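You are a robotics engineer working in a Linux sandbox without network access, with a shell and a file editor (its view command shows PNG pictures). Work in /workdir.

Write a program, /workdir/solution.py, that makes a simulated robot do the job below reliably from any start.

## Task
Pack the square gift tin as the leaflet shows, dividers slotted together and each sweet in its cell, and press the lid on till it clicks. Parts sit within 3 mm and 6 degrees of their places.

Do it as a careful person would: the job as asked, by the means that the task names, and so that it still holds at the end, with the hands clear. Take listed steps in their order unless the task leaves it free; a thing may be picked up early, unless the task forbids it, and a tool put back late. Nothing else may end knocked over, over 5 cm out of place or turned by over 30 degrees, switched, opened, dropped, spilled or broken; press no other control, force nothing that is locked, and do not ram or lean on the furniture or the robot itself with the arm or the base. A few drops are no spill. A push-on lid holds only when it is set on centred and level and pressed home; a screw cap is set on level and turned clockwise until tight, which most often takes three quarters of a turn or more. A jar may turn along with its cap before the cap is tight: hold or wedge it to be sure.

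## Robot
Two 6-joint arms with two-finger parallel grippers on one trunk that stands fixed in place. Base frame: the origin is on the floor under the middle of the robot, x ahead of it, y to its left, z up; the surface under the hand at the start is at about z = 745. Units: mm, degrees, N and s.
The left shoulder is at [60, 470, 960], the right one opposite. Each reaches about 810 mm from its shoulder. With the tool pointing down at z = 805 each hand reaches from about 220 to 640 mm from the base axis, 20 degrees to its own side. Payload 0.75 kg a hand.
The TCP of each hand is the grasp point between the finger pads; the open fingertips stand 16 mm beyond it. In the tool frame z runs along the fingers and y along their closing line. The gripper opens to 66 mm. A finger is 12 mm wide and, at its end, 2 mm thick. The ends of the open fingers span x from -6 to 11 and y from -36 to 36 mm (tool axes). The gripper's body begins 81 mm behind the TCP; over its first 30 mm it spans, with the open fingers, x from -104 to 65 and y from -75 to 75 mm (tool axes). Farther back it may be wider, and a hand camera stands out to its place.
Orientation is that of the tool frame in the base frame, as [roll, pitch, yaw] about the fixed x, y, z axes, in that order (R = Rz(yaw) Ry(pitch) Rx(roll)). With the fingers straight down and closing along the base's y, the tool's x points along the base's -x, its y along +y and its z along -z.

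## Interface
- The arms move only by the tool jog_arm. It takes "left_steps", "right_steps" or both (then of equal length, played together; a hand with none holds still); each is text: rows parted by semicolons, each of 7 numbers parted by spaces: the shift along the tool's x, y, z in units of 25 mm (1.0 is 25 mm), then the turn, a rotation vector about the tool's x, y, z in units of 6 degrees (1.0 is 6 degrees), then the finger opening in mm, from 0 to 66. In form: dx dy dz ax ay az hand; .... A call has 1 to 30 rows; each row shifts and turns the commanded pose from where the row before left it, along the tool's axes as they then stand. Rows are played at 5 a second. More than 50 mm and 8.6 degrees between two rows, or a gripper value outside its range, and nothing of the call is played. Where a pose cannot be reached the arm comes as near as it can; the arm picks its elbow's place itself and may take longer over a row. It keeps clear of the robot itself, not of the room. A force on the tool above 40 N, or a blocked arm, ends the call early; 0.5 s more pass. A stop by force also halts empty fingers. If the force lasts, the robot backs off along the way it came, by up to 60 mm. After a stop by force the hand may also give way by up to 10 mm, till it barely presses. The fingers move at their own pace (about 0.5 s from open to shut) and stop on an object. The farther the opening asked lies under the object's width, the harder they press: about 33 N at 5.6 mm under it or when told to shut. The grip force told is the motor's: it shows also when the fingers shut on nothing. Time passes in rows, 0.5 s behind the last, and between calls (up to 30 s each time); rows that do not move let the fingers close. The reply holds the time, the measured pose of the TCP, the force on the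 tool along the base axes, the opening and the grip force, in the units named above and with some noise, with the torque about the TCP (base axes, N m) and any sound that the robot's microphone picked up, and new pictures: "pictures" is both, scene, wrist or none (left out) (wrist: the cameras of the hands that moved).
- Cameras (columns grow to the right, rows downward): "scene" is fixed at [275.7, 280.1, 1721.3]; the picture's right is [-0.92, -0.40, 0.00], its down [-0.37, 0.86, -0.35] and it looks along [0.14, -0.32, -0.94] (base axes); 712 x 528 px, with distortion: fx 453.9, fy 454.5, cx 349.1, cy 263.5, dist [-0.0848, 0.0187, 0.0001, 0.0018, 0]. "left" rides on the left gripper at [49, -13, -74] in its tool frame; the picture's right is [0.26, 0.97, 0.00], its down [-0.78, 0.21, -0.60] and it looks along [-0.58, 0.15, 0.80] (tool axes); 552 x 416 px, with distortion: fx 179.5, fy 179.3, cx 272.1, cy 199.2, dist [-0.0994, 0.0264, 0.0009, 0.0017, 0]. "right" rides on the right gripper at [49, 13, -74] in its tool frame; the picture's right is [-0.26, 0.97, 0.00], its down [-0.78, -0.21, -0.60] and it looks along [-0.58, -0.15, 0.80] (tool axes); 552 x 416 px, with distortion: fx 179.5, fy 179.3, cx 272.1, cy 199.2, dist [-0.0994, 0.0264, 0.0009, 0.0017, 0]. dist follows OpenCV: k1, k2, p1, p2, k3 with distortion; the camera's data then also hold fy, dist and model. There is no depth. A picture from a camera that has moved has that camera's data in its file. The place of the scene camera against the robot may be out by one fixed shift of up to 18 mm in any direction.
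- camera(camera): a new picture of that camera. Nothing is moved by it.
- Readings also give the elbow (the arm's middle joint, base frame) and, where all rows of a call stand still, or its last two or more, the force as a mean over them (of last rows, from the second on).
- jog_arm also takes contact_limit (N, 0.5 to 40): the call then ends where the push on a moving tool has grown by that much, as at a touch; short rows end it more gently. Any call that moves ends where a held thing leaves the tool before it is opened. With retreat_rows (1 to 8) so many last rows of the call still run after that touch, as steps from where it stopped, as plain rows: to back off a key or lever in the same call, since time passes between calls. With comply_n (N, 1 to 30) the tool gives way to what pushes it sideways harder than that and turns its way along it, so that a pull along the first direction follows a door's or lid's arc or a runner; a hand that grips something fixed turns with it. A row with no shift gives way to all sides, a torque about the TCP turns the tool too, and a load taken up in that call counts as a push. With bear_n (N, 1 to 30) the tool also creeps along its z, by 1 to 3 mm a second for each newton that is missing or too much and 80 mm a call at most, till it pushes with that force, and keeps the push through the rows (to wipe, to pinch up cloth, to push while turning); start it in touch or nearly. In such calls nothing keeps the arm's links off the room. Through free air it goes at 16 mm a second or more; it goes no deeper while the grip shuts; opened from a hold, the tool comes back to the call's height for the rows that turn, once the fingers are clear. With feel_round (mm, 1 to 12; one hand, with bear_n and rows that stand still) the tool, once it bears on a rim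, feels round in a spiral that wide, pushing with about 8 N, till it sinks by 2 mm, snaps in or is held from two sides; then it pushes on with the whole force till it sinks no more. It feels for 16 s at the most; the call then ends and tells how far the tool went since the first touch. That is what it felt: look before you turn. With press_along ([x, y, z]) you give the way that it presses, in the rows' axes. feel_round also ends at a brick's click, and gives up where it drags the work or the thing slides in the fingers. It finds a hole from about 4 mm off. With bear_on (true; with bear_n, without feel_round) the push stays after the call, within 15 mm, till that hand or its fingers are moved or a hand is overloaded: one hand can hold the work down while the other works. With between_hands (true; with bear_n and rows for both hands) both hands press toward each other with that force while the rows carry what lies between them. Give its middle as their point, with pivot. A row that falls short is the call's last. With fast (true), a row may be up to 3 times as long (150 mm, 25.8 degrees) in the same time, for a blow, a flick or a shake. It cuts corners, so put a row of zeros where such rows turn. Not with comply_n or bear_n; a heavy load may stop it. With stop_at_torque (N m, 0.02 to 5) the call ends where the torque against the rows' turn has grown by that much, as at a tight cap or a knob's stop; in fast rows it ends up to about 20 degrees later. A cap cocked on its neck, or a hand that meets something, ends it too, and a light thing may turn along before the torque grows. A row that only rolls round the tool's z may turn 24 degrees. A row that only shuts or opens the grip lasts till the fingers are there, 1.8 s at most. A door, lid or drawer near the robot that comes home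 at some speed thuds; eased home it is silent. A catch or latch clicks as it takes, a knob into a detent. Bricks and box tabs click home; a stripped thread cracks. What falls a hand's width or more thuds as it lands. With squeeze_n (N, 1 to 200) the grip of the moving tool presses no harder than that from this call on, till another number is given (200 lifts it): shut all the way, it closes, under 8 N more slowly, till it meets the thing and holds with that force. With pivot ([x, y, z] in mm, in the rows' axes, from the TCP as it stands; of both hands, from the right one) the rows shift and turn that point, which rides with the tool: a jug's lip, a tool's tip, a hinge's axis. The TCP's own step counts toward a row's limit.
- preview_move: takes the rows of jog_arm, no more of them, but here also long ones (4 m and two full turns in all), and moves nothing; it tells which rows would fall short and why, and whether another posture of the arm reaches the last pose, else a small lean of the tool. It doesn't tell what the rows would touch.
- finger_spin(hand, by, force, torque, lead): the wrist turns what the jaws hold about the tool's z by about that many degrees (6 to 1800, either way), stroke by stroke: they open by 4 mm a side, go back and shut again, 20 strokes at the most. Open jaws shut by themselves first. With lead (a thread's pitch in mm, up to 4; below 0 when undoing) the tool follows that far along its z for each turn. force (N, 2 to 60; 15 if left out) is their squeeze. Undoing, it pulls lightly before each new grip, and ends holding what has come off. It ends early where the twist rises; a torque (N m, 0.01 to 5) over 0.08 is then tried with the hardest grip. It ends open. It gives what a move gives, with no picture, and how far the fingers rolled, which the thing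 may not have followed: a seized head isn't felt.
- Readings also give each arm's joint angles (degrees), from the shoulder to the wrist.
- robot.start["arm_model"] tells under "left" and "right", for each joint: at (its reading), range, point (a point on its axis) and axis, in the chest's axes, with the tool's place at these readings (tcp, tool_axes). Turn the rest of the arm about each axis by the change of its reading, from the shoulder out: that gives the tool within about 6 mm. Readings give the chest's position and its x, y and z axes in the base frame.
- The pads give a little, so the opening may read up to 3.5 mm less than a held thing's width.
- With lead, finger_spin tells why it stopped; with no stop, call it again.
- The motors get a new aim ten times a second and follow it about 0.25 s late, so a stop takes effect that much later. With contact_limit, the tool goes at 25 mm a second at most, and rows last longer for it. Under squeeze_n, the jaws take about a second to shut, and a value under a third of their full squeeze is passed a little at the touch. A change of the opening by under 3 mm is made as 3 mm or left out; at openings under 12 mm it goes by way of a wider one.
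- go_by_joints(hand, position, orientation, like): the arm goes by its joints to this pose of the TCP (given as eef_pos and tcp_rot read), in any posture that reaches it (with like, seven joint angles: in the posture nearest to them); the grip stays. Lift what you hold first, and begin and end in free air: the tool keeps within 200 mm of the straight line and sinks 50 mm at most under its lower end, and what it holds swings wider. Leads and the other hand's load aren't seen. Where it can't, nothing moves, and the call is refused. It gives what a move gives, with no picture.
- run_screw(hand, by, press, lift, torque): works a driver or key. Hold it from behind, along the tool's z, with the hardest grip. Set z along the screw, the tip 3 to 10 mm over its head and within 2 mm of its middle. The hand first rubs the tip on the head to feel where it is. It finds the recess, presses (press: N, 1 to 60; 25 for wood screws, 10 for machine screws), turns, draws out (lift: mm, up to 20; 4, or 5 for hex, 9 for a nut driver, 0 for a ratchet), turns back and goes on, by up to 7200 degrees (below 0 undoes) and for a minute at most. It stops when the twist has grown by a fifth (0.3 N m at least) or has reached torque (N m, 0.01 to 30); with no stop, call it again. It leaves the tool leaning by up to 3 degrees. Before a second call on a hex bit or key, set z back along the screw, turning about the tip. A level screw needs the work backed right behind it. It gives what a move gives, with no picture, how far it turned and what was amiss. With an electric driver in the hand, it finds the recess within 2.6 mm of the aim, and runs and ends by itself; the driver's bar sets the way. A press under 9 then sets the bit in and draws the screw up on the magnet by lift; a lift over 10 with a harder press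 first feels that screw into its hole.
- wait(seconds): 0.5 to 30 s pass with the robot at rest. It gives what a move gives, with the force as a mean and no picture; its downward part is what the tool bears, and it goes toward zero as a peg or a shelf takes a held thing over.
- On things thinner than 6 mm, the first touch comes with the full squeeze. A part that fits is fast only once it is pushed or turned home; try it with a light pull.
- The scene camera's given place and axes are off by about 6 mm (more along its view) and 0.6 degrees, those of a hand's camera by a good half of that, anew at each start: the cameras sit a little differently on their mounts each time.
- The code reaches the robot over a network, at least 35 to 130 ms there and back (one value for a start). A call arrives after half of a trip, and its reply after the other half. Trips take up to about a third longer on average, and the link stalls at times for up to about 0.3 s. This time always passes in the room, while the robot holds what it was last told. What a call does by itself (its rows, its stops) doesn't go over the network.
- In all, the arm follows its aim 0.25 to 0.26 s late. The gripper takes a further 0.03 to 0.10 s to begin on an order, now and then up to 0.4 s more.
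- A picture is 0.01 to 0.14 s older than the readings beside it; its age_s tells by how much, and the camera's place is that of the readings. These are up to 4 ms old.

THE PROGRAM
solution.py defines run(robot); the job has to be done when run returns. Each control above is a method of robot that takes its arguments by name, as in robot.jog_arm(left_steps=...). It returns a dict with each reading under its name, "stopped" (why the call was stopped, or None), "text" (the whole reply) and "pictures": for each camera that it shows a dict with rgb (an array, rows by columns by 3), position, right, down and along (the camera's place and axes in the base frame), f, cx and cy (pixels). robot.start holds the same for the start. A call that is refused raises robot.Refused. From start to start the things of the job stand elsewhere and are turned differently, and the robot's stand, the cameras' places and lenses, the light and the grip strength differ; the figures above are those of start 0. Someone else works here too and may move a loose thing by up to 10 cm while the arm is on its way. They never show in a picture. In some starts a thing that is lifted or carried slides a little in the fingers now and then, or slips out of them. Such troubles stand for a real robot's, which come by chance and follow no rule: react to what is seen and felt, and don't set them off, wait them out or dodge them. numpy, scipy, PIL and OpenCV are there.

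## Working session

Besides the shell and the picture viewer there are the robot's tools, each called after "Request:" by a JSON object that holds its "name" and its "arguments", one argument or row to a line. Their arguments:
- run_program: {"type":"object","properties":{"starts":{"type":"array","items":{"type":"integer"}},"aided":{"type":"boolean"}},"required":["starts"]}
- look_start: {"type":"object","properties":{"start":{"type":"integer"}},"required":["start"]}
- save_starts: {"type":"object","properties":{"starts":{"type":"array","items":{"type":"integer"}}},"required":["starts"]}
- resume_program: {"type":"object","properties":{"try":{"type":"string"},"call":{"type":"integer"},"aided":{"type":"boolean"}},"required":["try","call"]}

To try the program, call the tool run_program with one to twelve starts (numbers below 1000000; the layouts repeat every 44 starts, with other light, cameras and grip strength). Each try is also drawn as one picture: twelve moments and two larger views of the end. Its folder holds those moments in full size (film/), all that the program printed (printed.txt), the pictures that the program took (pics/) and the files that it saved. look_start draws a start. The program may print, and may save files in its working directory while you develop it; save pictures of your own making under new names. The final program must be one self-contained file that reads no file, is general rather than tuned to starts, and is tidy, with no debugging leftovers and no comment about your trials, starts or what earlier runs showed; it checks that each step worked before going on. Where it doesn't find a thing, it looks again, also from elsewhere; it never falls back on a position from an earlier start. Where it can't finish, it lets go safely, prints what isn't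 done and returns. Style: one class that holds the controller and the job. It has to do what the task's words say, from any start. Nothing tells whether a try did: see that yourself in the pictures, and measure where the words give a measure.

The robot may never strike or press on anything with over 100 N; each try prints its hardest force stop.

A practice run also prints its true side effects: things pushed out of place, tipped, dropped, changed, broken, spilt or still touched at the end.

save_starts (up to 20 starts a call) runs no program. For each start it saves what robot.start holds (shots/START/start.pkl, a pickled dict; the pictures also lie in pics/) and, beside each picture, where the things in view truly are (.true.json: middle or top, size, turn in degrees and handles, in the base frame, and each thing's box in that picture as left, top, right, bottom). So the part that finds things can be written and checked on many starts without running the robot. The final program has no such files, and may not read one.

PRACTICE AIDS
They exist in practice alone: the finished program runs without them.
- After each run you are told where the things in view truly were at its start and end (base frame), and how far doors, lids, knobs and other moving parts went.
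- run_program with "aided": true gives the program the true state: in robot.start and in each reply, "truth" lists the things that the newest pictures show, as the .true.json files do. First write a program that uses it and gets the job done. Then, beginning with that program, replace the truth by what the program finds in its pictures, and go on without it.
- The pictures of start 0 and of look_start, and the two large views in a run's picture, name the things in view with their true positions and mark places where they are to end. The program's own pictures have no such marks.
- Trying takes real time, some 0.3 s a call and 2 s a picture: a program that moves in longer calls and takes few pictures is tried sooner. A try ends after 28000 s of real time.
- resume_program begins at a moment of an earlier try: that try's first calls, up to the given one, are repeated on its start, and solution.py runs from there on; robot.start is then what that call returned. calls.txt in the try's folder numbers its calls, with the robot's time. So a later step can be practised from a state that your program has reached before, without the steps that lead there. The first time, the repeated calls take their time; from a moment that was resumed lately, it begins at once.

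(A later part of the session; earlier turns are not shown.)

```bash
cd /workdir && ls runs | tail -15 && cat runs/037_start32/printed.txt && cat src/g_job*
```

```text
035_start163
035_start176
036_start176
037_start32
037_start33
037_start34
037_start35
037_start36
037_start37
037_start38
037_start39
037_start40
037_start41
037_start42
037_start43
Trying again: the tin is not where it was.
Trying again: no fitting fudge is within reach.
Trying again: no fitting fudge is within reach.
Trying again: no fitting fudge is within reach.
Trying again: no fitting fudge is within reach.
Trying again: no fitting fudge is within reach.
Trying again: no fitting fudge is within reach.
Not done: fudge, fudge, snowball, snowball, snowball, snowball, lid (no fitting fudge is within reach).

    # -------------------------------------------------------------------------------- the job

    def free_hands(self):
        return [side for side in (RIGHT, LEFT) if not self.arms[side].load]

    def recover(self, trouble):
        """Gets the hands clear after something went wrong, and finds the tin again."""
        print(f"Trying again: {trouble}.")
        self.reply = self.robot.wait(seconds=1)
        for side, arm in self.arms.items():
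            if (not self.holds(side) or arm.load == "tin") and not arm.opening:
                self.release(side, LET_GO)
            self.lift(side)
        if self.tin_lost:
            self.find_tin(self.free_hands()[0])

    def persist(self, step, *arguments):
        """Does a step, and does it anew where something goes wrong."""
        trouble = None
        for _ in range(7):
            try:
                if trouble:
                    self.recover(trouble)
                return step(*arguments)
            except (RuntimeError, self.robot.Refused) as error:
                trouble = error
        raise trouble

    def first_look(self):
        for side in self.arms:
            self.park(side)
        self.find_tin(RIGHT)
        for side in self.arms:
            self.find_fingers(side)

    def survey(self):
        """Finds the things round the tin, and the table's edge."""
        self.take_stock(RIGHT, {"fudge": 4, "blondie": 2}, SURVEY[RIGHT])
        self.take_stock(LEFT, {"card": 4, "lid": 1}, SURVEY[LEFT])
        self.edge = np.r_[self.obstacles(), border(self.tin, 186, 186)][:, 0].min()
        for view in self.look_around(LEFT, [(self.edge - 20, 0, 330)]):
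            self.edge = table_edge(view, self.edge)

    def obstacles(self):
        points = [np.zeros((0, 3))] + [border(lid.pose, 194, 194) for lid in self.stock("lid")]
        points += [border(card.pose, 182, 24) for card in self.stock("card")]
        sweets = [thing.pose[:2, 3] for kind in ("fudge", "blondie") for thing in self.stock(kind)]
        if sweets:
            middle, size, angle = cv2.minAreaRect(np.float32(sweets))
            self.tray = shift(*middle, TABLE) @ turn("z", angle)
            points.append(border(self.tray, size[0] + 82, size[1] + 82))
        return np.concatenate(points)

    def draw_tin(self):
        """Slides the tin by its wall to the spot where it is packed, which is chosen the first time."""
        if self.spot is None:
            spots = itertools.islice(tin_spots(self.tin, self.obstacles(), self.edge), 20)
        else:
            spots = [turned_like(self.spot, self.tin, 90)]
        for spot in spots:
            if apart(spot, self.tin) > (12 if self.spot is None else 25) or abs(yaw_of(inverse(spot) @ self.tin)) > 10:
                way = min((plan(side, "tin", self.tin, spot, self.tin) for side in self.free_hands()),
                          key=lambda way: way.cost)
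                if way.cost == math.inf:
                    continue
                self.pick(way, loose_thing("tin", self.tin))
                self.move(way.side, self.holding(way.side, inverse(self.tin) @ spot @ way.put), 8)
                self.tin = spot
                self.release(way.side, 12)
            self.spot = spot
            return

    def fetch(self, kind, place):
        """Picks up the next thing of a kind: dividers with their slots up first, then what lies in the tin."""
        def way_for(thing):
            return route(kind, thing.pose, place, self.tin, [cell for step, cell in self.to_do() if step == "snowball"])

        def rank(thing):
            return -thing.notched, not in_cell(kind, thing.pose, self.tin), -apart(thing.pose, shift(*shoulder(RIGHT)))

        if not self.stock(kind):
            self.search(kind)
        if kind == "lid":
            self.look_into_tin(LEFT)
        for thing in self.stock(kind):
            if kind == "blondie" and thing.pose[2, 3] > TABLE + place[2, 3] + 12:
                self.unstack(thing)
            if kind in ("card", "fudge") and not thing.inspected:       # slots and pecans show only from close by
                way = way_for(thing)
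                if way.cost < math.inf:
                    self.hover(way, thing)
        for thing in sorted(self.stock(kind), key=rank):
            self.way = way_for(thing)
            if self.way.cost < math.inf and (thing.notched > 0.15 or len(self.packed) >= 2):
                self.pick(self.way, thing)
                return
        self.forget(kind)
        raise RuntimeError(f"no fitting {kind} is within reach")

    def search(self, kind):
        """Looks for the things of a kind that are not packed yet: in the tin's free cells, then on the table."""
        side, found = RIGHT if kind in SWEETS else LEFT, []
        spots = SURVEY[side]
        if kind in SWEETS and self.tray is not None:
            spots = [(self.tray[0, 3] + x, self.tray[1, 3], 220) for x in (60, -30, 130)] + spots
        if kind in SWEETS:
            views = self.look_into_tin(RIGHT, LEFT)
            for _, place in self.to_do()[:-1]:
                seen = self.measure_in_cell(kind, self.tin @ place, views, 0.35 if kind == "snowball" else 0.6)
                if seen and not any(overlaps(kind, pose, seen.pose[:3, 3]) for pose in found):
                    found.append(seen.pose)
        missing = sum(step == kind for step, _ in self.to_do()) - len(found)
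        if missing > 0:
            self.take_stock(side, {kind: missing}, spots)
        self.loose += [loose_thing(kind, pose) for pose in found]

    def judge(self, kind, place, pose, within):
        """Counts a thing as packed if it sits so near its place, else as loose.

        A divider can only ride up. A pecan that lies crosswise passes only at the last of the limits.
        """
        off = self.offset(kind, place, pose)
        if kind == "card":
            home = off[2] + TIN_IN * abs(math.radians(off[4])) < within
        else:
            home = math.hypot(*off[:2]) < within and (kind == "snowball" or abs(off[5]) < 2 * within)
        if kind == "fudge" and abs(wrap(yaw_of(pose) - yaw_of(self.tin), 180)) > 45:
            home = home and within >= LIMITS[-1]
        if home:
            self.packed.append((kind, place))
        else:
            self.loose.append(loose_thing(kind, pose))

    def to_do(self):
        return [(kind, place) for kind, place in STEPS if not any(np.allclose(place, done) for _, done in self.packed)]

    def pack(self, kind, place):
        """Takes a thing to its place, and anew until it is seen to sit there."""
        count = len(self.packed)
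        for attempt in range(6):
            self.draw_tin()
            if len(self.free_hands()) == 2:
                self.fetch(kind, place)
            way = self.way
            if kind in SWEETS:
                self.set_sweet(way)
                guess = self.tin @ way.stop @ turn("z", yaw_of(way.put @ inverse(way.take)))
                seen = self.measure_in_cell(kind, guess, self.look_at_tin(way.side))
                if not seen:
                    self.forget(kind)
                    raise RuntimeError(f"the {kind} is not in its cell")
                self.judge(kind, place, seen.pose, (1.3 if kind == "blondie" else 1.7) + 0.2 * attempt)
            else:
                (self.slot_card if kind == "card" else self.set_lid)(way)
                self.packed.append((kind, place))
            if len(self.packed) > count:
                return
        raise RuntimeError(f"the {kind} does not come to sit in its place")

    def review(self, newest, within):
        """Looks whether all that is packed sits in its place, the newest kind of thing so near to it."""
        views = self.look_into_tin(RIGHT, LEFT)
        for kind, place in sorted(self.packed, key=lambda entry: entry[1][2, 3]):
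            self.packed = [entry for entry in self.packed if entry[1] is not place]
            if kind == "card":
                seen = self.measure(kind, self.tin @ place, views, (0.3, 1, 5, 2, 2, 0.5), 14, 0.3)
            else:
                seen = self.measure_in_cell(kind, self.tin @ place, views)
            if seen and not (kind == "blondie" and self.stock(kind)):       # not one that lies on a loose one
                self.judge(kind, place, seen.pose, within if kind == newest else LIMITS[-1])
            else:
                self.loose.append(loose_thing(kind, seen.pose if seen else self.tin @ place))

    def fill(self, steps):
        """Does what is left of these steps of the leaflet, far places first; tells whether anything was left."""
        count = len(self.packed)
        for kind, places in steps:
            for place in sorted(places, key=lambda place: -apart(self.tin @ place, shift(*shoulder(RIGHT)))):
                if any(place is left for _, left in self.to_do()):
                    self.persist(self.pack, kind, place)
        return len(self.packed) > count

    def withdraw(self):
        """Lets go of anything still held and takes both hands clear."""
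        self.tin_lost = False
        for side in self.arms:
            if self.holds(side):
                self.set_down(side, self.arms[side].source)
        for side in self.arms:
            self.park(side)

    def finish(self):
        """Follows the leaflet; after each kind of thing it looks the whole tin over and mends what is amiss."""
        for count in (2, 4, 5, 6):
            for within in LIMITS:
                if self.fill(LEAFLET[:count]):
                    self.persist(self.review, LEAFLET[count - 1][0], within)
        self.fill(LEAFLET)

    def run(self):
        try:
            for step in (self.first_look, self.calibrate, self.survey, self.draw_tin, self.calibrate):
                self.persist(step)
            self.finish()
            print("The tin is packed and its lid has clicked.")
        except Exception as trouble:
            print(f"Not done: {', '.join(kind for kind, _ in self.to_do())} ({trouble}).")
        try:
            self.persist(self.withdraw)
        except Exception as trouble:
            print(f"The hands are not clear ({trouble}).")
```

View /workdir/runs/037_start32/film.png

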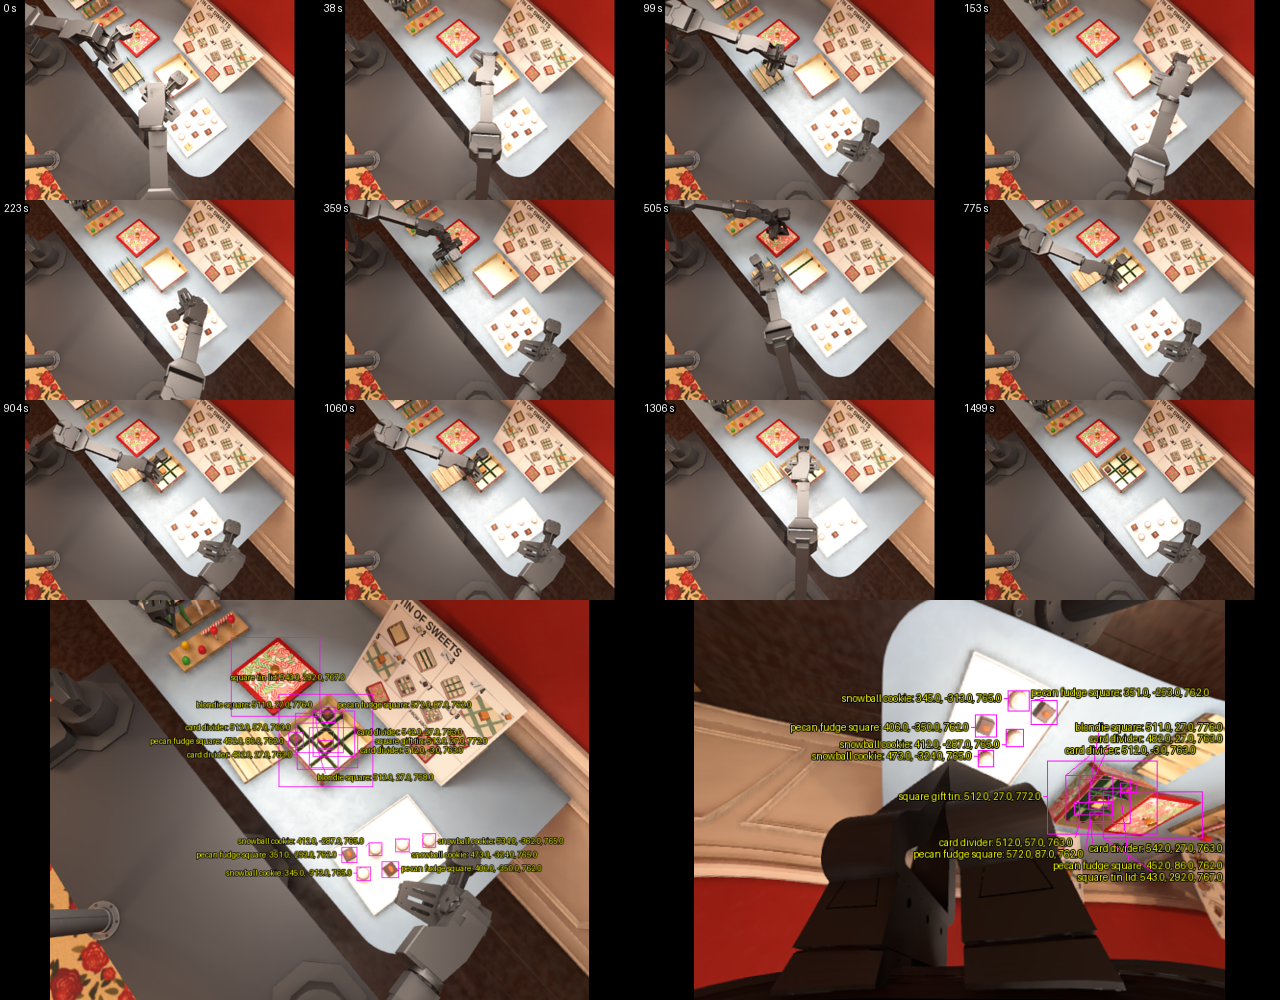

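```bash
cd /workdir && python chk.py 037; ls runs/037_start32 runs/037_start32/pics | head -80
```

```text
32 views 8 guides 18 WORST 99.0 mm 2.2 deg | 
33 views 8 guides 21 WORST 1.9 mm 2.2 deg | 
34 views 8 guides 23 WORST 1.6 mm 1.8 deg | 
35 views 8 guides 12 WORST 1.3 mm 1.0 deg | 
36 views 8 guides 24 WORST 1.4 mm 1.5 deg | 
37 views 8 guides 19 WORST 1.8 mm 1.0 deg | 
38 views 8 guides 17 WORST 1.9 mm 1.3 deg | 
39 views 8 guides 25 WORST 1.7 mm 1.8 deg | 
40 views 8 guides 23 WORST 1.7 mm 1.2 deg | 
41 views 8 guides 15 WORST 1.8 mm 2.1 deg | 
42 views 8 guides 23 WORST 1.7 mm 3.0 deg | 
43 views 8 guides 28 WORST 1.9 mm 1.4 deg | 
runs/037_start32:
calls.txt
film
film.png
pics
printed.txt
solution.py

runs/037_start32/pics:
000_left.json
000_left.png
000_right.json
000_right.png
000_scene.json
000_scene.png
001_left.json
001_left.png
002_right.json
002_right.png
008_scene.json
008_scene.png
011_left.json
011_left.png
016_right.json
016_right.png
020_right.json
020_right.png
023_right.json
023_right.png
027_right.json
027_right.png
032_right.json
032_right.png
038_left.json
038_left.png
041_left.json
041_left.png
043_left.json
043_left.png
049_left.json
049_left.png
054_left.json
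054_left.png
058_left.json
058_left.png
062_right.json
062_right.png
066_right.json
066_right.png
069_right.json
069_right.png
071_right.json
071_right.png
074_right.json
074_right.png
076_right.json
076_right.png
080_left.json
080_left.png
082_left.json
082_left.png
085_left.json
085_left.png
087_left.json
087_left.png
093_right.json
093_right.png
098_right.json
098_right.png
110_right.json
110_right.png
114_right.json
114_right.png
118_right.json
118_right.png
123_left.json
123_left.png
128_left.json
128_left.png
131_left.json
```

View /workdir/v/a.png

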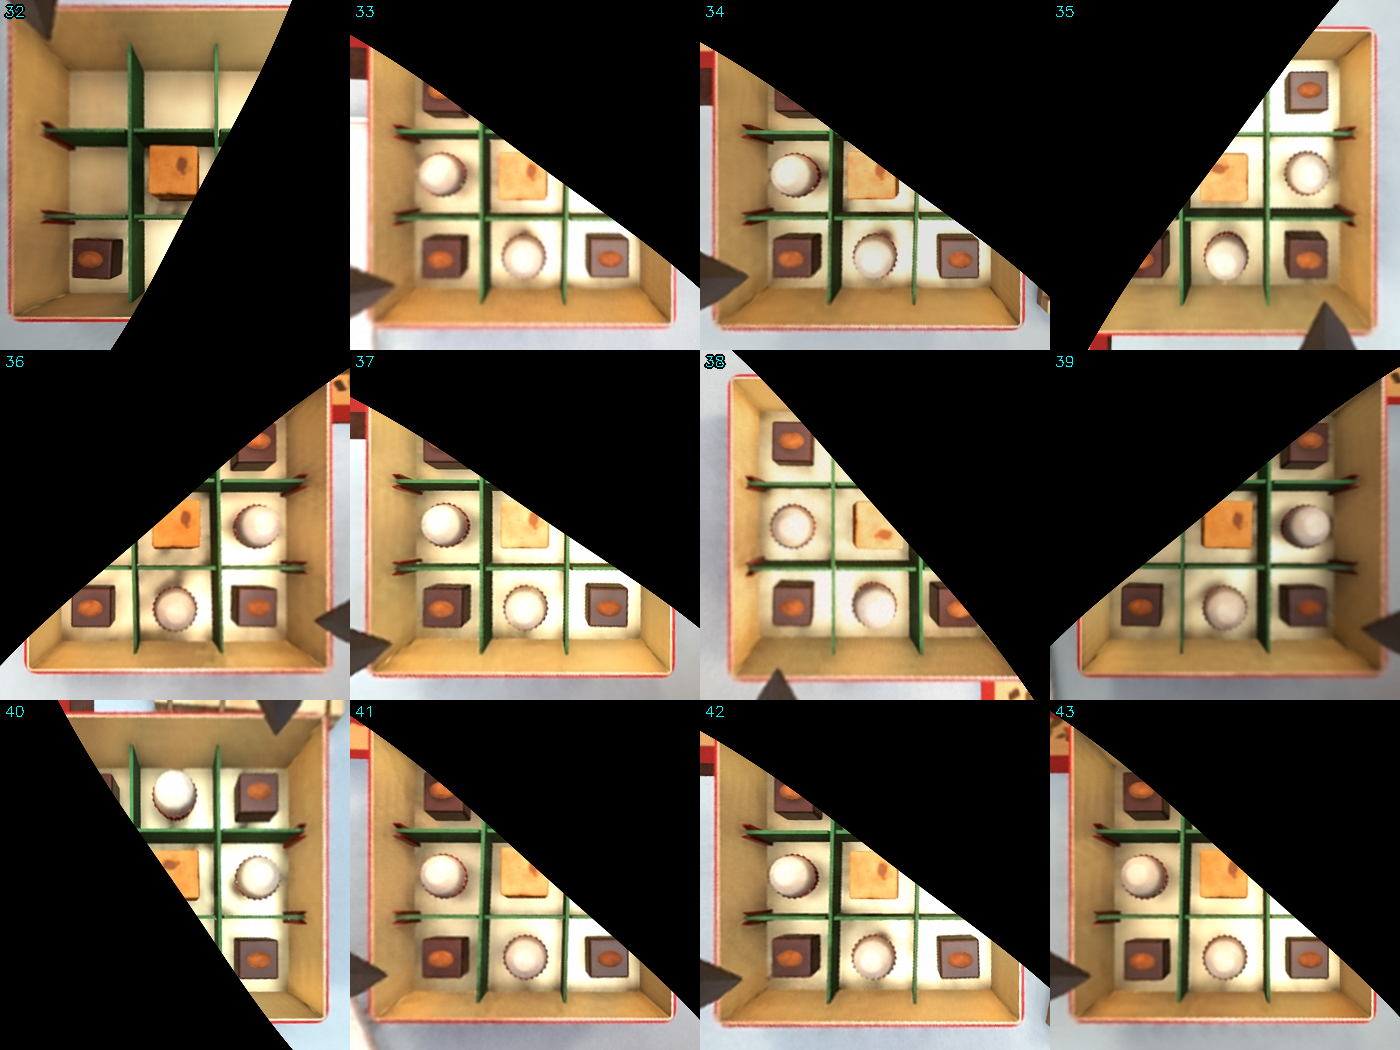

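```bash
cd /workdir && sed -n 85,135p runs/037_start32/calls.txt | cut -c1-220; cat src/f_hand*
```

```text
85 215.7 s jog_arm
86 215.8 s camera
87 222.8 s jog_arm
88 223.8 s jog_arm
89 223.9 s camera
90 231.2 s jog_arm
91 235.8 s jog_arm
92 235.8 s camera
93 242.3 s jog_arm
94 249.7 s jog_arm
95 251.9 s jog_arm
96 252.0 s camera
97 259.6 s jog_arm
98 266.2 s jog_arm
99 267.3 s jog_arm
100 267.4 s camera
101 275.0 s jog_arm
102 278.1 s jog_arm
103 278.2 s camera
104 285.3 s jog_arm
105 285.3 s camera
106 292.7 s jog_arm
107 292.8 s camera
108 300.6 s jog_arm
109 301.4 s jog_arm
110 301.4 s camera
111 306.3 s jog_arm
112 314.4 s jog_arm
113 315.2 s jog_arm
114 315.3 s camera
115 322.9 s jog_arm
116 327.7 s jog_arm
117 327.8 s camera
118 334.0 s jog_arm
119 334.1 s camera
120 340.4 s jog_arm
121 341.8 s jog_arm
122 345.4 s jog_arm
123 346.8 s jog_arm
124 346.8 s camera
125 348.3 s jog_arm
126 350.1 s jog_arm
127 351.5 s jog_arm
128 351.5 s camera
129 353.0 s jog_arm
130 354.6 s jog_arm
131 355.9 s jog_arm
132 356.0 s camera
133 357.5 s jog_arm
134 359.2 s jog_arm
135 360.6 s jog_arm

    # ------------------------------------------------------------------------------- handling

    def holds(self, side):
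        """Whether the fingers still stand as wide as their load."""
        arm = self.arms[side]
        if arm.load and not max(0.4, HOLDS[arm.load].width - 9) < self.gap(side) < HOLDS[arm.load].width + 7:
            self.forget(arm.load)
            arm.load = None
        return bool(arm.load)

    def check_hold(self, side):
        kind = self.arms[side].load
        if not self.holds(side):
            raise RuntimeError(f"the {kind} is not in the fingers")

    def hover(self, way, thing):
        """Takes the open hand over a thing and looks at it."""
        height = cover(thing.kind) + (55 if thing.kind == "card" else 36)
        self.park(OTHER[way.side])
        self.set_fingers(way.side, 48)
        self.travel(way.side, within_reach(way.side, shift(z=height) @ thing.pose @ way.take @ way.grip))
        self.confirm(way.side, thing)

    def pick(self, way, thing):
        """Grips a thing, looking at it again on the way down."""
        side, arm, kind, planned = way.side, self.arms[way.side], thing.kind, thing.pose

        def source():
            return turned_like(thing.pose, planned, PERIOD[kind]) @ way.take

        self.hover(way, thing)
        self.set_fingers(side, HOLDS[kind].width + (6 if in_cell(kind, thing.pose, self.tin) else HOLDS[kind].room))
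        self.settle(side, shift(z=cover(kind) + 7) @ source() @ way.grip, 1.5)
        if kind != "card":                  # too little of a divider shows from so close
            self.confirm(side, thing)
        self.settle(side, source() @ way.grip, 1.0, 10)
        self.loose = [other for other in self.loose if other is not thing]
        arm.load, arm.source = kind, source()
        if kind in SWEETS and not in_cell(kind, thing.pose, self.tin):
            self.vacant = thing.pose
        self.set_fingers(side, 0)
        arm.hold = inverse(way.grip)        # the fingers centre and straighten what they shut on
        arm.hold[::2, 3] = (inverse(self.tool(side)) @ arm.source)[::2, 3]
        self.check_hold(side)

    def holding(self, side, pose, height=0.0):
        """The tool pose that puts the held thing so high above this pose in the tin."""
        return within_reach(side, self.tin @ shift(z=height) @ pose @ inverse(self.arms[side].hold), 20)

    def lift(self, side):
        """Raises the fingertips, and what they hold, over the tin's rim."""
        arm, here = self.arms[side], self.tool(side)
        rise = HOVER - ((here @ arm.hold)[2, 3] if arm.load else carry(here, TIP)[2])
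        if rise > 4:
            self.move(side, within_reach(side, shift(z=rise) @ here), 10)

    def bring(self, side, target):
        """Lifts the held thing and carries it over its place in the tin, first drawing it back from the leaflet."""
        self.lift(side)
        self.check_hold(side)
        over = self.holding(side, target, HOVER - TABLE - target[2, 3])
        if self.tool(side)[0, 3] > over[0, 3] + 150:
            self.move(side, shift(-110) @ self.tool(side))
        self.move(side, over, 24, straight=False)

    def release(self, side, more):
        """Opens the fingers by so much and draws them up."""
        self.set_fingers(side, self.gap(side) + more)
        self.arms[side].load = None
        self.lift(side)

    def watch(self, way, kind, doubt, heights):
        """Takes the free hand to where its camera sees a thing at these heights over its place in the tin."""
        side, arm = OTHER[way.side], self.arms[OTHER[way.side]]
        target, things = self.tin @ way.stop @ way.put, []
        for height in heights:
            pose = shift(z=height) @ target
            solids, alike = self.surroundings(kind, pose)
            things.append((kind, pose, doubt, solids + gripper(pose @ way.grip, HOLDS[kind].width), alike))
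        things.append(("tin", self.tin, (3, 3, 0.3, 0.1, 0.1, 2),
                       gripper(things[0][1] @ way.grip, HOLDS[kind].width) + [placed(body(kind), things[0][1])], []))
        x, y, z = SIZE[kind]
        other = np.r_[carry(way.grip, HAND), corners((-x / 2, x / 2, -y / 2, y / 2, z))]
        swept = [carry(level(target, z) @ turn("y", tilt), other) for z in (target[2, 3], HOVER) for tilt in (-5, 5)]
        poses = viewpoints(side, arm.camera, arm.mount, things, np.concatenate(swept))
        self.set_fingers(side, 0)
        self.travel(side, poses[0])

    def offset(self, kind, place, pose):
        """The twist by which a thing is off its place in the tin."""
        return untwist(inverse(self.tin @ place) @ turned_like(pose, self.tin @ place, PERIOD[kind]))

    def enter_card(self, way):
        """Gets a divider past the rim. It is barely shorter than the tin is wide, so one end goes in
        first and keeps pushing the wall while the other end follows."""
        side, watcher, target = way.side, OTHER[way.side], way.stop @ way.put
        end = -1 if way.grip[0, 2] >= 0 else 1

        def tilted(room, depth, tilt):
            corner = shift(end * (TIN_IN - room), 0, TIN_TOP - TIN_FLOOR - depth) @ turn("y", end * tilt)
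            return self.holding(side, target @ corner @ shift(-end * SIZE["card"][0] / 2))

        self.bring(side, target @ shift(-7 * end))
        self.follow(side, (5, 0.4, 2.5, 0.1, 4, 0.3), watcher)
        self.settle(side, tilted(8, 9, 7), 2, 8)
        before = self.tin @ target
        for room in (-2.5, -5.5, -8.5):
            self.move(side, tilted(room, 8, 5), 3, learn=0)
            self.look_at_tin(side)
            if end * (inverse(before) @ self.tin @ target)[0, 3] > 1.2:
                break
        pose = self.follow(side, (2, 0.3, 2, 0.1, 3, 0.3), watcher)
        self.arms[side].hold = self.arms[side].hold @ shift(-(inverse(self.tin @ target) @ pose)[0, 3])
        self.move(side, tilted(-4.5, 13, 1), 2, learn=0)

    def slot_card(self, way):
        """Lowers a divider into the guides, or into the slots of those that it crosses; anew if it catches."""
        side, watcher, target = way.side, OTHER[way.side], way.stop @ way.put

        def off():
            error = self.offset("card", target, self.follow(side, (0.3, 0.3, 2, 0.1, 3, 0.3), watcher))
            self.arms[side].hold = self.arms[side].hold @ shift(-error[0])      # the walls centre it
            return error

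        self.watch(way, "card", (4, 0.05, 2, 0.05, 4, 0.05), (50, 0))
        if not inside(self.tool(side) @ self.arms[side].hold, self.tin, GRID_TOP):
            self.enter_card(way)
        push, pushing = 4, False
        for _ in range(12):
            error = off()
            if error[2] < 2.2 and np.all(np.abs(error[1:]) < (2.5, 6, 5, 3, 1.5)):
                self.move(side, shift(z=-2) @ self.tool(side), learn=0)
                self.release(side, 12)
                return
            if TIN_FLOOR + error[2] + TIN_IN * abs(math.radians(error[4])) > TIN_TOP - 3:
                raise RuntimeError("the divider hangs on the rim")
            pushing = error[2] < (6 if pushing else 23)
            if pushing:
                self.move(side, self.holding(side, target, -push if error[2] > 1 else -2), 3, learn=0)
                push = min(push + 4, 20)
            else:
                self.settle(side, self.holding(side, target, 34), 0.9, 4)
                off()
                self.move(side, self.holding(side, target, 17), 3, learn=0)
        raise RuntimeError("the divider has not gone home")

    def set_sweet(self, way):
        """Lowers a sweet into its cell, but not so far that it drags one under it along, or that the
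        opening fingers wedge between the dividers and lift them."""
        side, target = way.side, way.stop @ way.put

        def wedged(tool):
            return np.ptp(fingers_at(inverse(self.tin) @ tool, self.gap(side) + LET_GO, GRID_TOP), 0).max() > CELL - 4.4

        self.park(OTHER[side])
        self.bring(side, target)
        self.follow(side, (3, 1, 2.5, 0.7, 0.7, 3))
        self.settle(side, self.holding(side, target, 42 - target[2, 3]), 2.5, 10)
        self.follow(side, (2, 1, 1.5, 0.5, 0.5, 3))
        least = 3.0 if way.stop[2, 3] > TIN_FLOOR + 1 else 0.8
        air = next(air for air in itertools.count(least, 0.5) if not wedged(self.holding(side, target, air - 1)))
        self.settle(side, self.holding(side, target, air + 4), 2, 8)
        for more in (0, 1.5, 3):
            self.settle(side, self.holding(side, target, air + more), 0.9, 3)
            if not wedged(self.tool(side)):
                break
        self.release(side, LET_GO)

    def lay_lid(self, way):
        """Lays the lid over the rim, and anew toward any side that stays up; gives the tool's pose there.

        The lid hides the tin from the hand that holds it, so the other looks whether the tin has moved.
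        """
        side, target, spread, known = way.side, way.stop @ way.put, (3, 3, 4, 3, 3, 3), self.tin
        self.watch(way, "lid", spread, (30,))
        self.look_at_tin(OTHER[side])
        self.tin, self.tin_lost = level(known if apart(known, self.tin) < 5 else self.tin, TABLE), True
        self.bring(side, target)
        self.follow(side, spread)
        nudge = np.zeros(2)
        for _ in range(6):
            self.settle(side, shift(*nudge) @ self.holding(side, target, 21), 2)
            self.follow(side, spread)
            seat = shift(*nudge) @ self.holding(side, target)
            self.settle(side, shift(z=17) @ seat, 0.8)
            self.move(side, shift(z=-2) @ seat, 3, learn=0)
            lid = self.follow(side, spread)
            if tilt_of(lid) < 1.6 and lid[2, 3] < TABLE + LID_HOME + 5:
                return seat
            nudge += np.clip(-45 * lid[:2, 2], -2.5, 2.5)
        raise RuntimeError("the lid does not go over the rim")

    def set_lid(self, way):
        """Sets the lid on centred and level, and presses harder and harder until it clicks."""
        side, self.heard = way.side, ""
        seat = self.lay_lid(way)
        inward = turn("z", bearing(side, seat[:3, 3]))
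        for depth in (18, 26, 34, 44, 54):
            self.move(side, shift(*carry(inward, (-0.35 * depth, 0, -depth))) @ seat, 3, learn=0)
            if "snap" in self.heard or "click" in self.heard:
                self.move(side, self.tool(side), learn=0)
                self.release(side, 20)
                return
        raise RuntimeError("the lid does not click")

    def set_down(self, side, pose):
        """Sets what the hand holds down outside the tin."""
        target = inverse(self.tin) @ pose
        self.park(OTHER[side])
        self.bring(side, target)
        self.settle(side, self.holding(side, target, 10), 0.8)
        self.move(side, self.holding(side, target), 3, learn=0)
        self.release(side, 10)

    def unstack(self, thing):
        """Takes the upper blondie back to the tray, to get at the one under it."""
        self.way = route(thing.kind, thing.pose, inverse(self.tin) @ self.vacant, self.tin, [])
        if self.way.cost == math.inf:
            raise RuntimeError("the tray is out of reach")
        self.pick(self.way, thing)
        self.set_down(self.way.side, self.vacant @ self.way.put)
        self.loose.append(loose_thing(thing.kind, self.vacant))
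```

```bash
cd /workdir && ls shots | head -50 | tr '\n' ' '; cat lay.py | head -60; cat st2.py | head -70; cat sh.py; cat build.sh
```

```text
0 1 10 11 12 13 14 15 16 17 18 19 2 20 21 22 23 24 25 26 27 28 29 3 30 31 4 5 6 7 8 9 from vt import *
import os
ims=[]
for s in range(32):
    if not os.path.exists(f'shots/{s}/pics/000_scene.true.json'): continue
    th=json.load(open(f'shots/{s}/pics/000_scene.true.json'))['things']
    for c in('left','right'):
        f=f'shots/{s}/pics/000_{c}.true.json'
        if os.path.exists(f): th+=json.load(open(f))['things']
    im=np.full((260,480,3),255,np.uint8); P=lambda p:(int(240-p[1]/2.8),int(330-p[0]/2.8))
    for t in th:
        if 'size' not in t: continue
        p=shift(*t['centre'])@turn('z',t.get('yaw',0)); a,b,_=np.array(t['size'])/2
        cv2.polylines(im,[np.array([P(x) for x in carry(p,[(a,b,0),(a,-b,0),(-a,-b,0),(-a,b,0)])])],True,(0,0,255) if 'lid' in t['name'] else (0,0,0))
        if 'gift' in t['name']: cv2.line(im,P(carry(p,[-90,0,0])),P(carry(p,[90,0,0])),(0,160,0))
    for sg in(1,-1):
        for r in(596,670): cv2.circle(im,P((60,sg*470)),int(r/2.8),(255,150,0))
    cv2.putText(im,str(s),(5,20),0,.6,(0,0,0),2); im[0]=0;im[:,0]=0; ims.append(im)
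cv2.imwrite('v/a.png',mont(ims,4))
from vt import *
exec(''.join(open('src/%s.py'%n).read() for n in ('c_plan','d_ctl','e_see','f_hand','g_job')))
D=pickle.load(open('drops.pkl','rb')); out={}
for i,d in enumerate(D):
    if d['kind'] not in sys.argv[1:] and str(i) not in sys.argv[1:]: continue
    j=TinPacker.__new__(TinPacker); j.tin=d['tin']; j.packed=d['packed']; j.arms={}; j.fits=[]
    vs=[SimpleNamespace(**{**v,'rgb':v['rgb'].astype(np.float32)}) for v in d['views']]; c=np.array(d['true']['centre'])
    oth={tuple(t['centre']):t for v in vs for t in v.truth if any(s in t['name'] for s in SWEETS) and np.linalg.norm(t['centre']-c)>5}
    j.loose=[loose_thing(k,p) for k,ps in truths(oth.values()).items() for p in ps]
    t=time.time(); p=j.find_stray(d['kind'],shift(*(d['spot'][:3,3]+c)/2),vs)
    F=[f for f in j.fits if f]; out[i]=F
    def s(fs):
        if not fs: return '-'
        f=max(fs,key=lambda f:f.count*f.share**3); return 'e%.0f t%.0f n%d %.2f'%(np.linalg.norm(carry(f.pose,(0,0,SIZE[d['kind']][2]/2))-c),tilt_of(f.pose),f.count,f.share)
    print(i,d['cls'],'true',d['true']['tilt'],'| up',s([f for f in F if tilt_of(f.pose)<35]),'| fallen',s([f for f in F if tilt_of(f.pose)>=35]),'| %s %.0fs'%('-' if p is None else round(tilt_of(p)),time.time()-t),flush=True)
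pickle.dump(out,open('/tmp/fits_%s.pkl'%sys.argv[1],'wb'))
import sys,pickle,cv2
from mont import mont
# usage: sh.py run out ncols scale idx...
L=pickle.load(open(sys.argv[1]+'/log.pkl','rb'))
P=[(i,t,c,p) for i,(t,k,r,_) in enumerate(L) for c,p in (r.get('pictures') or {}).items() if i]
if len(sys.argv)==2: print([(n,t,c[0]) for n,(i,t,c,p) in enumerate(P)]); sys.exit()
ims=[];sc=float(sys.argv[4])
for n in sys.argv[5:]:
    i,t,c,p=P[int(n)]; im=cv2.resize(p['rgb'][:,:,::-1],None,fx=sc,fy=sc,interpolation=cv2.INTER_CUBIC); cv2.putText(im,f'{n} {t}',(5,20),0,.6,(255,255,0),2); ims.append(im)
cv2.imwrite('v/'+sys.argv[2]+'.png',mont(ims,int(sys.argv[3])))
#!/bin/bash
# build.sh final | build.sh dev [exp/file.py]
cd /workdir
if [ "$1" = final ]; then cat src/[a-y]_*.py > solution.py; else cat src/[a-z]_*.py $2 > solution.py; fi
python -m py_compile solution.py && wc -l solution.py
```

```bash
cd /workdir && cat src/e_see*
```

```text
    # --------------------------------------------------------------------- finding the things

    def park(self, side):
        pose = shift(360, SIGN[side] * 430, 1000) @ pointing_down(-SIGN[side] * 30, 5)
        if np.linalg.norm((self.tool(side) - pose)[:3, 3]) > 30:
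            self.travel(side, pose)

    def look_around(self, side, spots):
        """Pictures of one spot (x, y, distance) after another."""
        for spot in spots:
            pose = lookout(side, *spot)
            if pose is not None:
                self.park(OTHER[side])
                self.travel(side, pose)
                yield self.look(side)

    def contents(self, tin, kinds=tuple(SIZE)):
        """What is in the tin, as solids."""
        return [placed(body(kind, 1.5), tin @ place) for kind, place in self.packed if kind in kinds]

    def carried(self):
        return [placed(body(arm.load, 2), self.tool(side) @ arm.hold) for side, arm in self.arms.items() if arm.load]

    def spot_tin(self, view):
        """Measures the tin in a picture that shows most of it: where it was last, or anywhere else."""
        def guesses():
            if self.tin is not None:
                yield self.tin
            for _, pose in find("tin", view, (280, 740, -300, 300), 2, self.carried()):
                yield pose if self.tin is None else turned_like(pose, self.tin, 90)

        for guess in guesses():
            seen = fit("tin", guess, [view], (8, 8, 6, 2.5, 2.5, 3), 14, self.contents(guess) + self.carried())
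            if seen.count > 90 and seen.share > 0.74:
                return seen
        return None

    def find_tin(self, side):
        near = [] if self.tin is None else [(*self.tin[:2, 3], 330)]
        spots = near + [(470, 0, 400), (470, 120, 380), (470, -120, 380), (590, 0, 380), (380, 0, 340)]
        overview = [self.look("scene")] if self.tin is None else []
        for view in itertools.chain(overview, self.look_around(side, spots)):
            seen = self.spot_tin(view)
            if seen:
                self.tin, self.tin_lost = level(seen.pose @ shift(z=TIN_TOP), TABLE), False
                return
        raise RuntimeError("the tin is not to be seen")

    def learn(self, view, seen, stay):
        """Adds a sighting of the tin, or of the fingers if there is no stay, to the calibration."""
        doubt = np.diag(np.repeat((0.1, 0.3) if stay is None else (0.35, 0.12), 3)) ** 2
        weight = np.linalg.cholesky(inverse(inverse(seen.information + 1e-4 * np.eye(6)) + doubt)).T
        self.sightings.append(SimpleNamespace(side=view.side, joints=view.joints, pose=seen.pose, stay=stay,
                                              weight=weight, from_camera=inverse(view.pose) @ seen.pose))
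        self.model = explain(self.sightings, {side: arm.given_mount for side, arm in self.arms.items()})
        self.tin = self.model.tin.get(stay, self.tin)
        for side, arm in self.arms.items():
            arm.offset, arm.mount = self.model.offset[side], self.model.mount[side]

    def find_fingers(self, side):
        """Finds how the camera sits on the hand, from the fingers in its picture."""
        self.set_fingers(side, SHOWN_GAP)
        for view in self.look_around(side, [(x, SIGN[side] * y, 330) for x, y in ((440, 300), (480, 200), (400, 100))]):
            view.hands = []
            seen = fit("fingers", view.tool, [view], (3.5, 3.5, 3.5, 0.4, 0.4, 0.4), 20)
            if seen.share > 0.8:
                self.learn(view, seen, None)
                return
        raise RuntimeError(f"the {side} camera does not show its fingers")

    def sight_tin(self, side, count):
        """Sights the tin from so many sides; gives the evidence that its x axis runs from guide to guide."""
        arm, evidence = self.arms[side], []
        self.park(OTHER[side])
        self.set_fingers(side, 0)
        good = viewpoints(side, arm.camera, arm.mount, [("tin", self.tin, (3, 3, 3, 2, 2, 2), [], [])])
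        known = [seen.joints for seen in self.sightings if seen.side == side and seen.stay == self.stay]
        for pose in varied(side, good[:len(good) // 3 + 1], count + 4, known):
            self.travel(side, pose)
            view = self.look(side)
            seen = self.spot_tin(view)
            if seen:
                self.learn(view, seen, self.stay)
                evidence.append(guide_evidence(view, seen.pose) - guide_evidence(view, seen.pose @ turn("z", 90)))
                if len(evidence) == count:
                    return sum(evidence)
        raise RuntimeError(f"the {side} camera cannot measure the tin")

    def calibrate(self):
        """Has both cameras sight the tin, which must stay put meanwhile; lays its x axis from guide to guide."""
        self.sightings = [seen for seen in self.sightings if seen.stay != self.stay]
        self.tin_lost = True
        evidence = sum(self.sight_tin(side, count) for side, count in ((RIGHT, 3), (LEFT, 6), (RIGHT, 3)))
        if sum(seen.stay == self.stay for seen in self.model.used) < 10:
            raise RuntimeError("the sightings of the tin disagree")
        self.stay, self.tin_lost = self.stay + 1, False
        if evidence < 0:
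            self.tin = self.tin @ turn("z", 90)

    def surroundings(self, kind, pose):
        """The solids that may hide a thing at this pose, and those that look like it."""
        solids = [placed(wall, self.tin) for wall in TIN_WALLS]
        solids += self.contents(self.tin, [other for other in SIZE if other != kind])
        alike = self.contents(self.tin, [kind])
        if kind in ("card", "blondie"):
            alike += [placed(body(kind, 1.5), thing.pose) for thing in self.stock(kind)
                      if not overlaps(kind, pose, thing.pose[:3, 3]) or thing.pose[2, 3] < pose[2, 3] - 12]
        if kind == "card" and apart(pose, self.tin) > 120 and pose[2, 3] < TABLE + FOOT[kind] + 4:
            solids.append(placed(RACK, pose))
        return solids, alike

    def measure(self, kind, guess, views, spread, radius, share=0.45):
        """A thing's pose near the guess, or None if no such share of its edges bears it out."""
        solids, alike = self.surroundings(kind, guess)
        covered = kind == "blondie" and blocked(carry(guess, (0, 0, 60)), carry(guess, [(0, 0, 25)]), alike)[0]
        fits = [fit("covered blondie" if covered else kind, guess, views, spread, radius, solids, alike)]
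        if kind == "card" and spread[0] > 3:
            along = lengthwise(views, fits[0].pose, alike)
            if abs(along) > 6:
                fits.insert(0, fit(kind, fits[0].pose @ shift(along), views, spread, radius, solids, alike))
        if kind == "fudge":
            across = np.take(spread, (1, 0, 2, 4, 3, 5))
            fits.append(fit(kind, guess @ turn("z", 90), views, across, radius, solids, alike))
        seen = max(fits, key=lambda result: result.count * result.share)
        if kind == "fudge" and sum(pecan_evidence(view, seen.pose, solids) for view in views) < 0:
            seen.pose = seen.pose @ turn("z", 90)
        count, share = (50, share + 0.15) if kind == "lid" else (12, share)
        return seen if seen.count >= count and seen.share > share else None

    def measure_in_cell(self, kind, middle, views, share=0.35):
        """Measures a sweet near the middle of a cell, or else anywhere in it."""
        for spread, radius in (((3, 3, 0.3, 0.3, 0.3, 4), 14), ((7, 7, 0.3, 0.3, 0.3, 20), 24)):
            seen = self.measure(kind, middle, views, spread, radius, share)
            if seen and apart(seen.pose, middle) < 20:
                return seen
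        return None

    def take_stock(self, side, wanted, spots):
        """Looks from one spot after another until it has found the wanted number of each kind of thing."""
        self.forget(*wanted)
        self.set_fingers(side, 0)
        tin = [placed(body("tin", 4), self.tin)]
        for view in self.look_around(side, spots):
            x, y, _ = carry(view.tool, (0, 0, view.tool[2, 3] - TABLE))
            span = view.pose[2, 3] - TABLE
            area = (max(self.edge + 10, x - span), min(860, x + span), y - span, y + span)
            for kind, count in wanted.items():
                for score, guess in find(kind, view, area, count + 1, tin):
                    seen = self.measure(kind, guess, [view], (8 if kind == "card" else 3, 3, 1, 0.3, 0.3, 4), 7)
                    if not seen:
                        continue
                    same = [t for t in self.loose if t.kind == kind and overlaps(kind, t.pose, seen.pose[:3, 3])]
                    if all(score * seen.share > thing.merit for thing in same):
                        self.loose = [thing for thing in self.loose if not any(thing is old for old in same)]
                        notched = notches(view, seen.pose) if kind == "card" else 0.0
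                        self.loose.append(loose_thing(kind, level(seen.pose), score * seen.share, notched))
            self.loose.sort(key=lambda thing: -thing.merit)
            if all(sum(thing.merit > LOOKS[kind][1] for thing in self.stock(kind)) >= count
                   for kind, count in wanted.items()):
                break
        self.loose = [thing for kind in SIZE for thing in self.stock(kind)[:wanted.get(kind)]]

    def stock(self, kind):
        return [thing for thing in self.loose if thing.kind == kind]

    def forget(self, *kinds):
        """Has the things of these kinds looked for anew."""
        self.loose = [thing for thing in self.loose if thing.kind not in kinds]

    def measure_tin(self, views):
        """Measures the tin near its last place; gives the pictures, each placed so that it agrees with the tin."""
        solids = self.contents(self.tin) + self.carried()
        seen = views and fit("tin", level(self.tin, TABLE), views, (4, 4, 0.4, 0.15, 0.15, 2), 15, solids)
        if not seen or seen.count < 16 or seen.share < 0.62:
            self.tin_lost = True
            raise RuntimeError("the tin is not where it was")
        self.tin = seen.pose
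        for view in views if len(views) > 1 else []:
            alone = fit("tin", self.tin, [view], (0.7, 0.7, 0.5, 0.2, 0.2, 0.2), 4, solids)
            view.pose = self.tin @ inverse(alone.pose) @ view.pose
        return views

    def look_at_tin(self, *cameras):
        return self.measure_tin([self.look(camera) for camera in cameras])

    def look_into_tin(self, *sides):
        """Pictures of the tin from over each of its quarters."""
        views, (x, y) = [], self.tin[:2, 3]
        for side in sides:
            self.set_fingers(side, 48)
            views += self.look_around(side, itertools.product((x - 30, x + 70), (y - 30, y + 30), [210]))
        return self.measure_tin(views)

    def confirm(self, side, thing):
        """Measures a loose thing from close by, and from either side if it does not show well."""
        if thing.kind == "tin":
            self.look_at_tin(side)
            thing.pose = self.tin
            return
        here = self.tool(side)
        for aside in (0, 14, -14):
            if aside:
                self.move(side, within_reach(side, shift(z=15) @ here @ shift(y=aside)))
            view = self.look(side)
            seen = self.measure(thing.kind, thing.pose, [view], (4, 4, 0.5, 0.2, 0.2, 3), 14)
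            if seen:
                break
        else:
            self.forget(thing.kind)
            raise RuntimeError(f"the {thing.kind} is not where it was")
        if aside:
            self.move(side, here)
        thing.pose, thing.inspected = level(seen.pose), True
        if thing.kind == "card":
            thing.notched = max(thing.notched, notches(view, seen.pose))

    def follow(self, side, spread, *watcher):
        """Measures the tin, unless the lid hides it, and how the held thing sits in the fingers; gives its pose."""
        arm, cameras = self.arms[side], (side, *watcher)
        self.check_hold(side)
        views = [self.look(camera) for camera in cameras] if arm.load == "lid" else self.look_at_tin(*cameras)
        guess = views[0].tool @ arm.hold
        seen = (self.measure(arm.load, guess, views, spread, 14)
                or self.measure(arm.load, guess, views, np.multiply(spread, 2.5), 36)
                or self.measure(arm.load, guess, views, spread, 14, share=0.28))
        if not seen:
            raise RuntimeError(f"the {arm.load} does not show in the fingers")
        pose = turned_like(seen.pose, guess, PERIOD[arm.load])
        arm.hold = inverse(views[0].tool) @ pose
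        return pose
```

Request:
{"name": "save_starts", "arguments": {
  "starts": [32,33,34,35,36,37,38,39,40,41,42,43]
}}

```text
shots/32: start.pkl, pics/000_scene.true.json, pics/000_right.true.json, pics/000_left.true.json
shots/33: start.pkl, pics/000_scene.true.json, pics/000_right.true.json, pics/000_left.true.json
shots/34: start.pkl, pics/000_scene.true.json, pics/000_right.true.json, pics/000_left.true.json
shots/35: start.pkl, 
shots/36: start.pkl, pics/000_scene.true.json, pics/000_right.true.json, pics/000_left.true.json
shots/37: start.pkl, pics/000_scene.true.json, pics/000_right.true.json, pics/000_left.true.json
shots/38: start.pkl, pics/000_scene.true.json, pics/000_right.true.json, pics/000_left.true.json
shots/39: start.pkl, 
shots/40: start.pkl, pics/000_scene.true.json, pics/000_right.true.json, pics/000_left.true.json
shots/41: start.pkl, pics/000_scene.true.json, pics/000_right.true.json, pics/000_left.true.json
shots/42: start.pkl, pics/000_scene.true.json, pics/000_right.true.json, pics/000_left.true.json
shots/43: start.pkl, pics/000_scene.true.json, pics/000_right.true.json, pics/000_left.true.json
```

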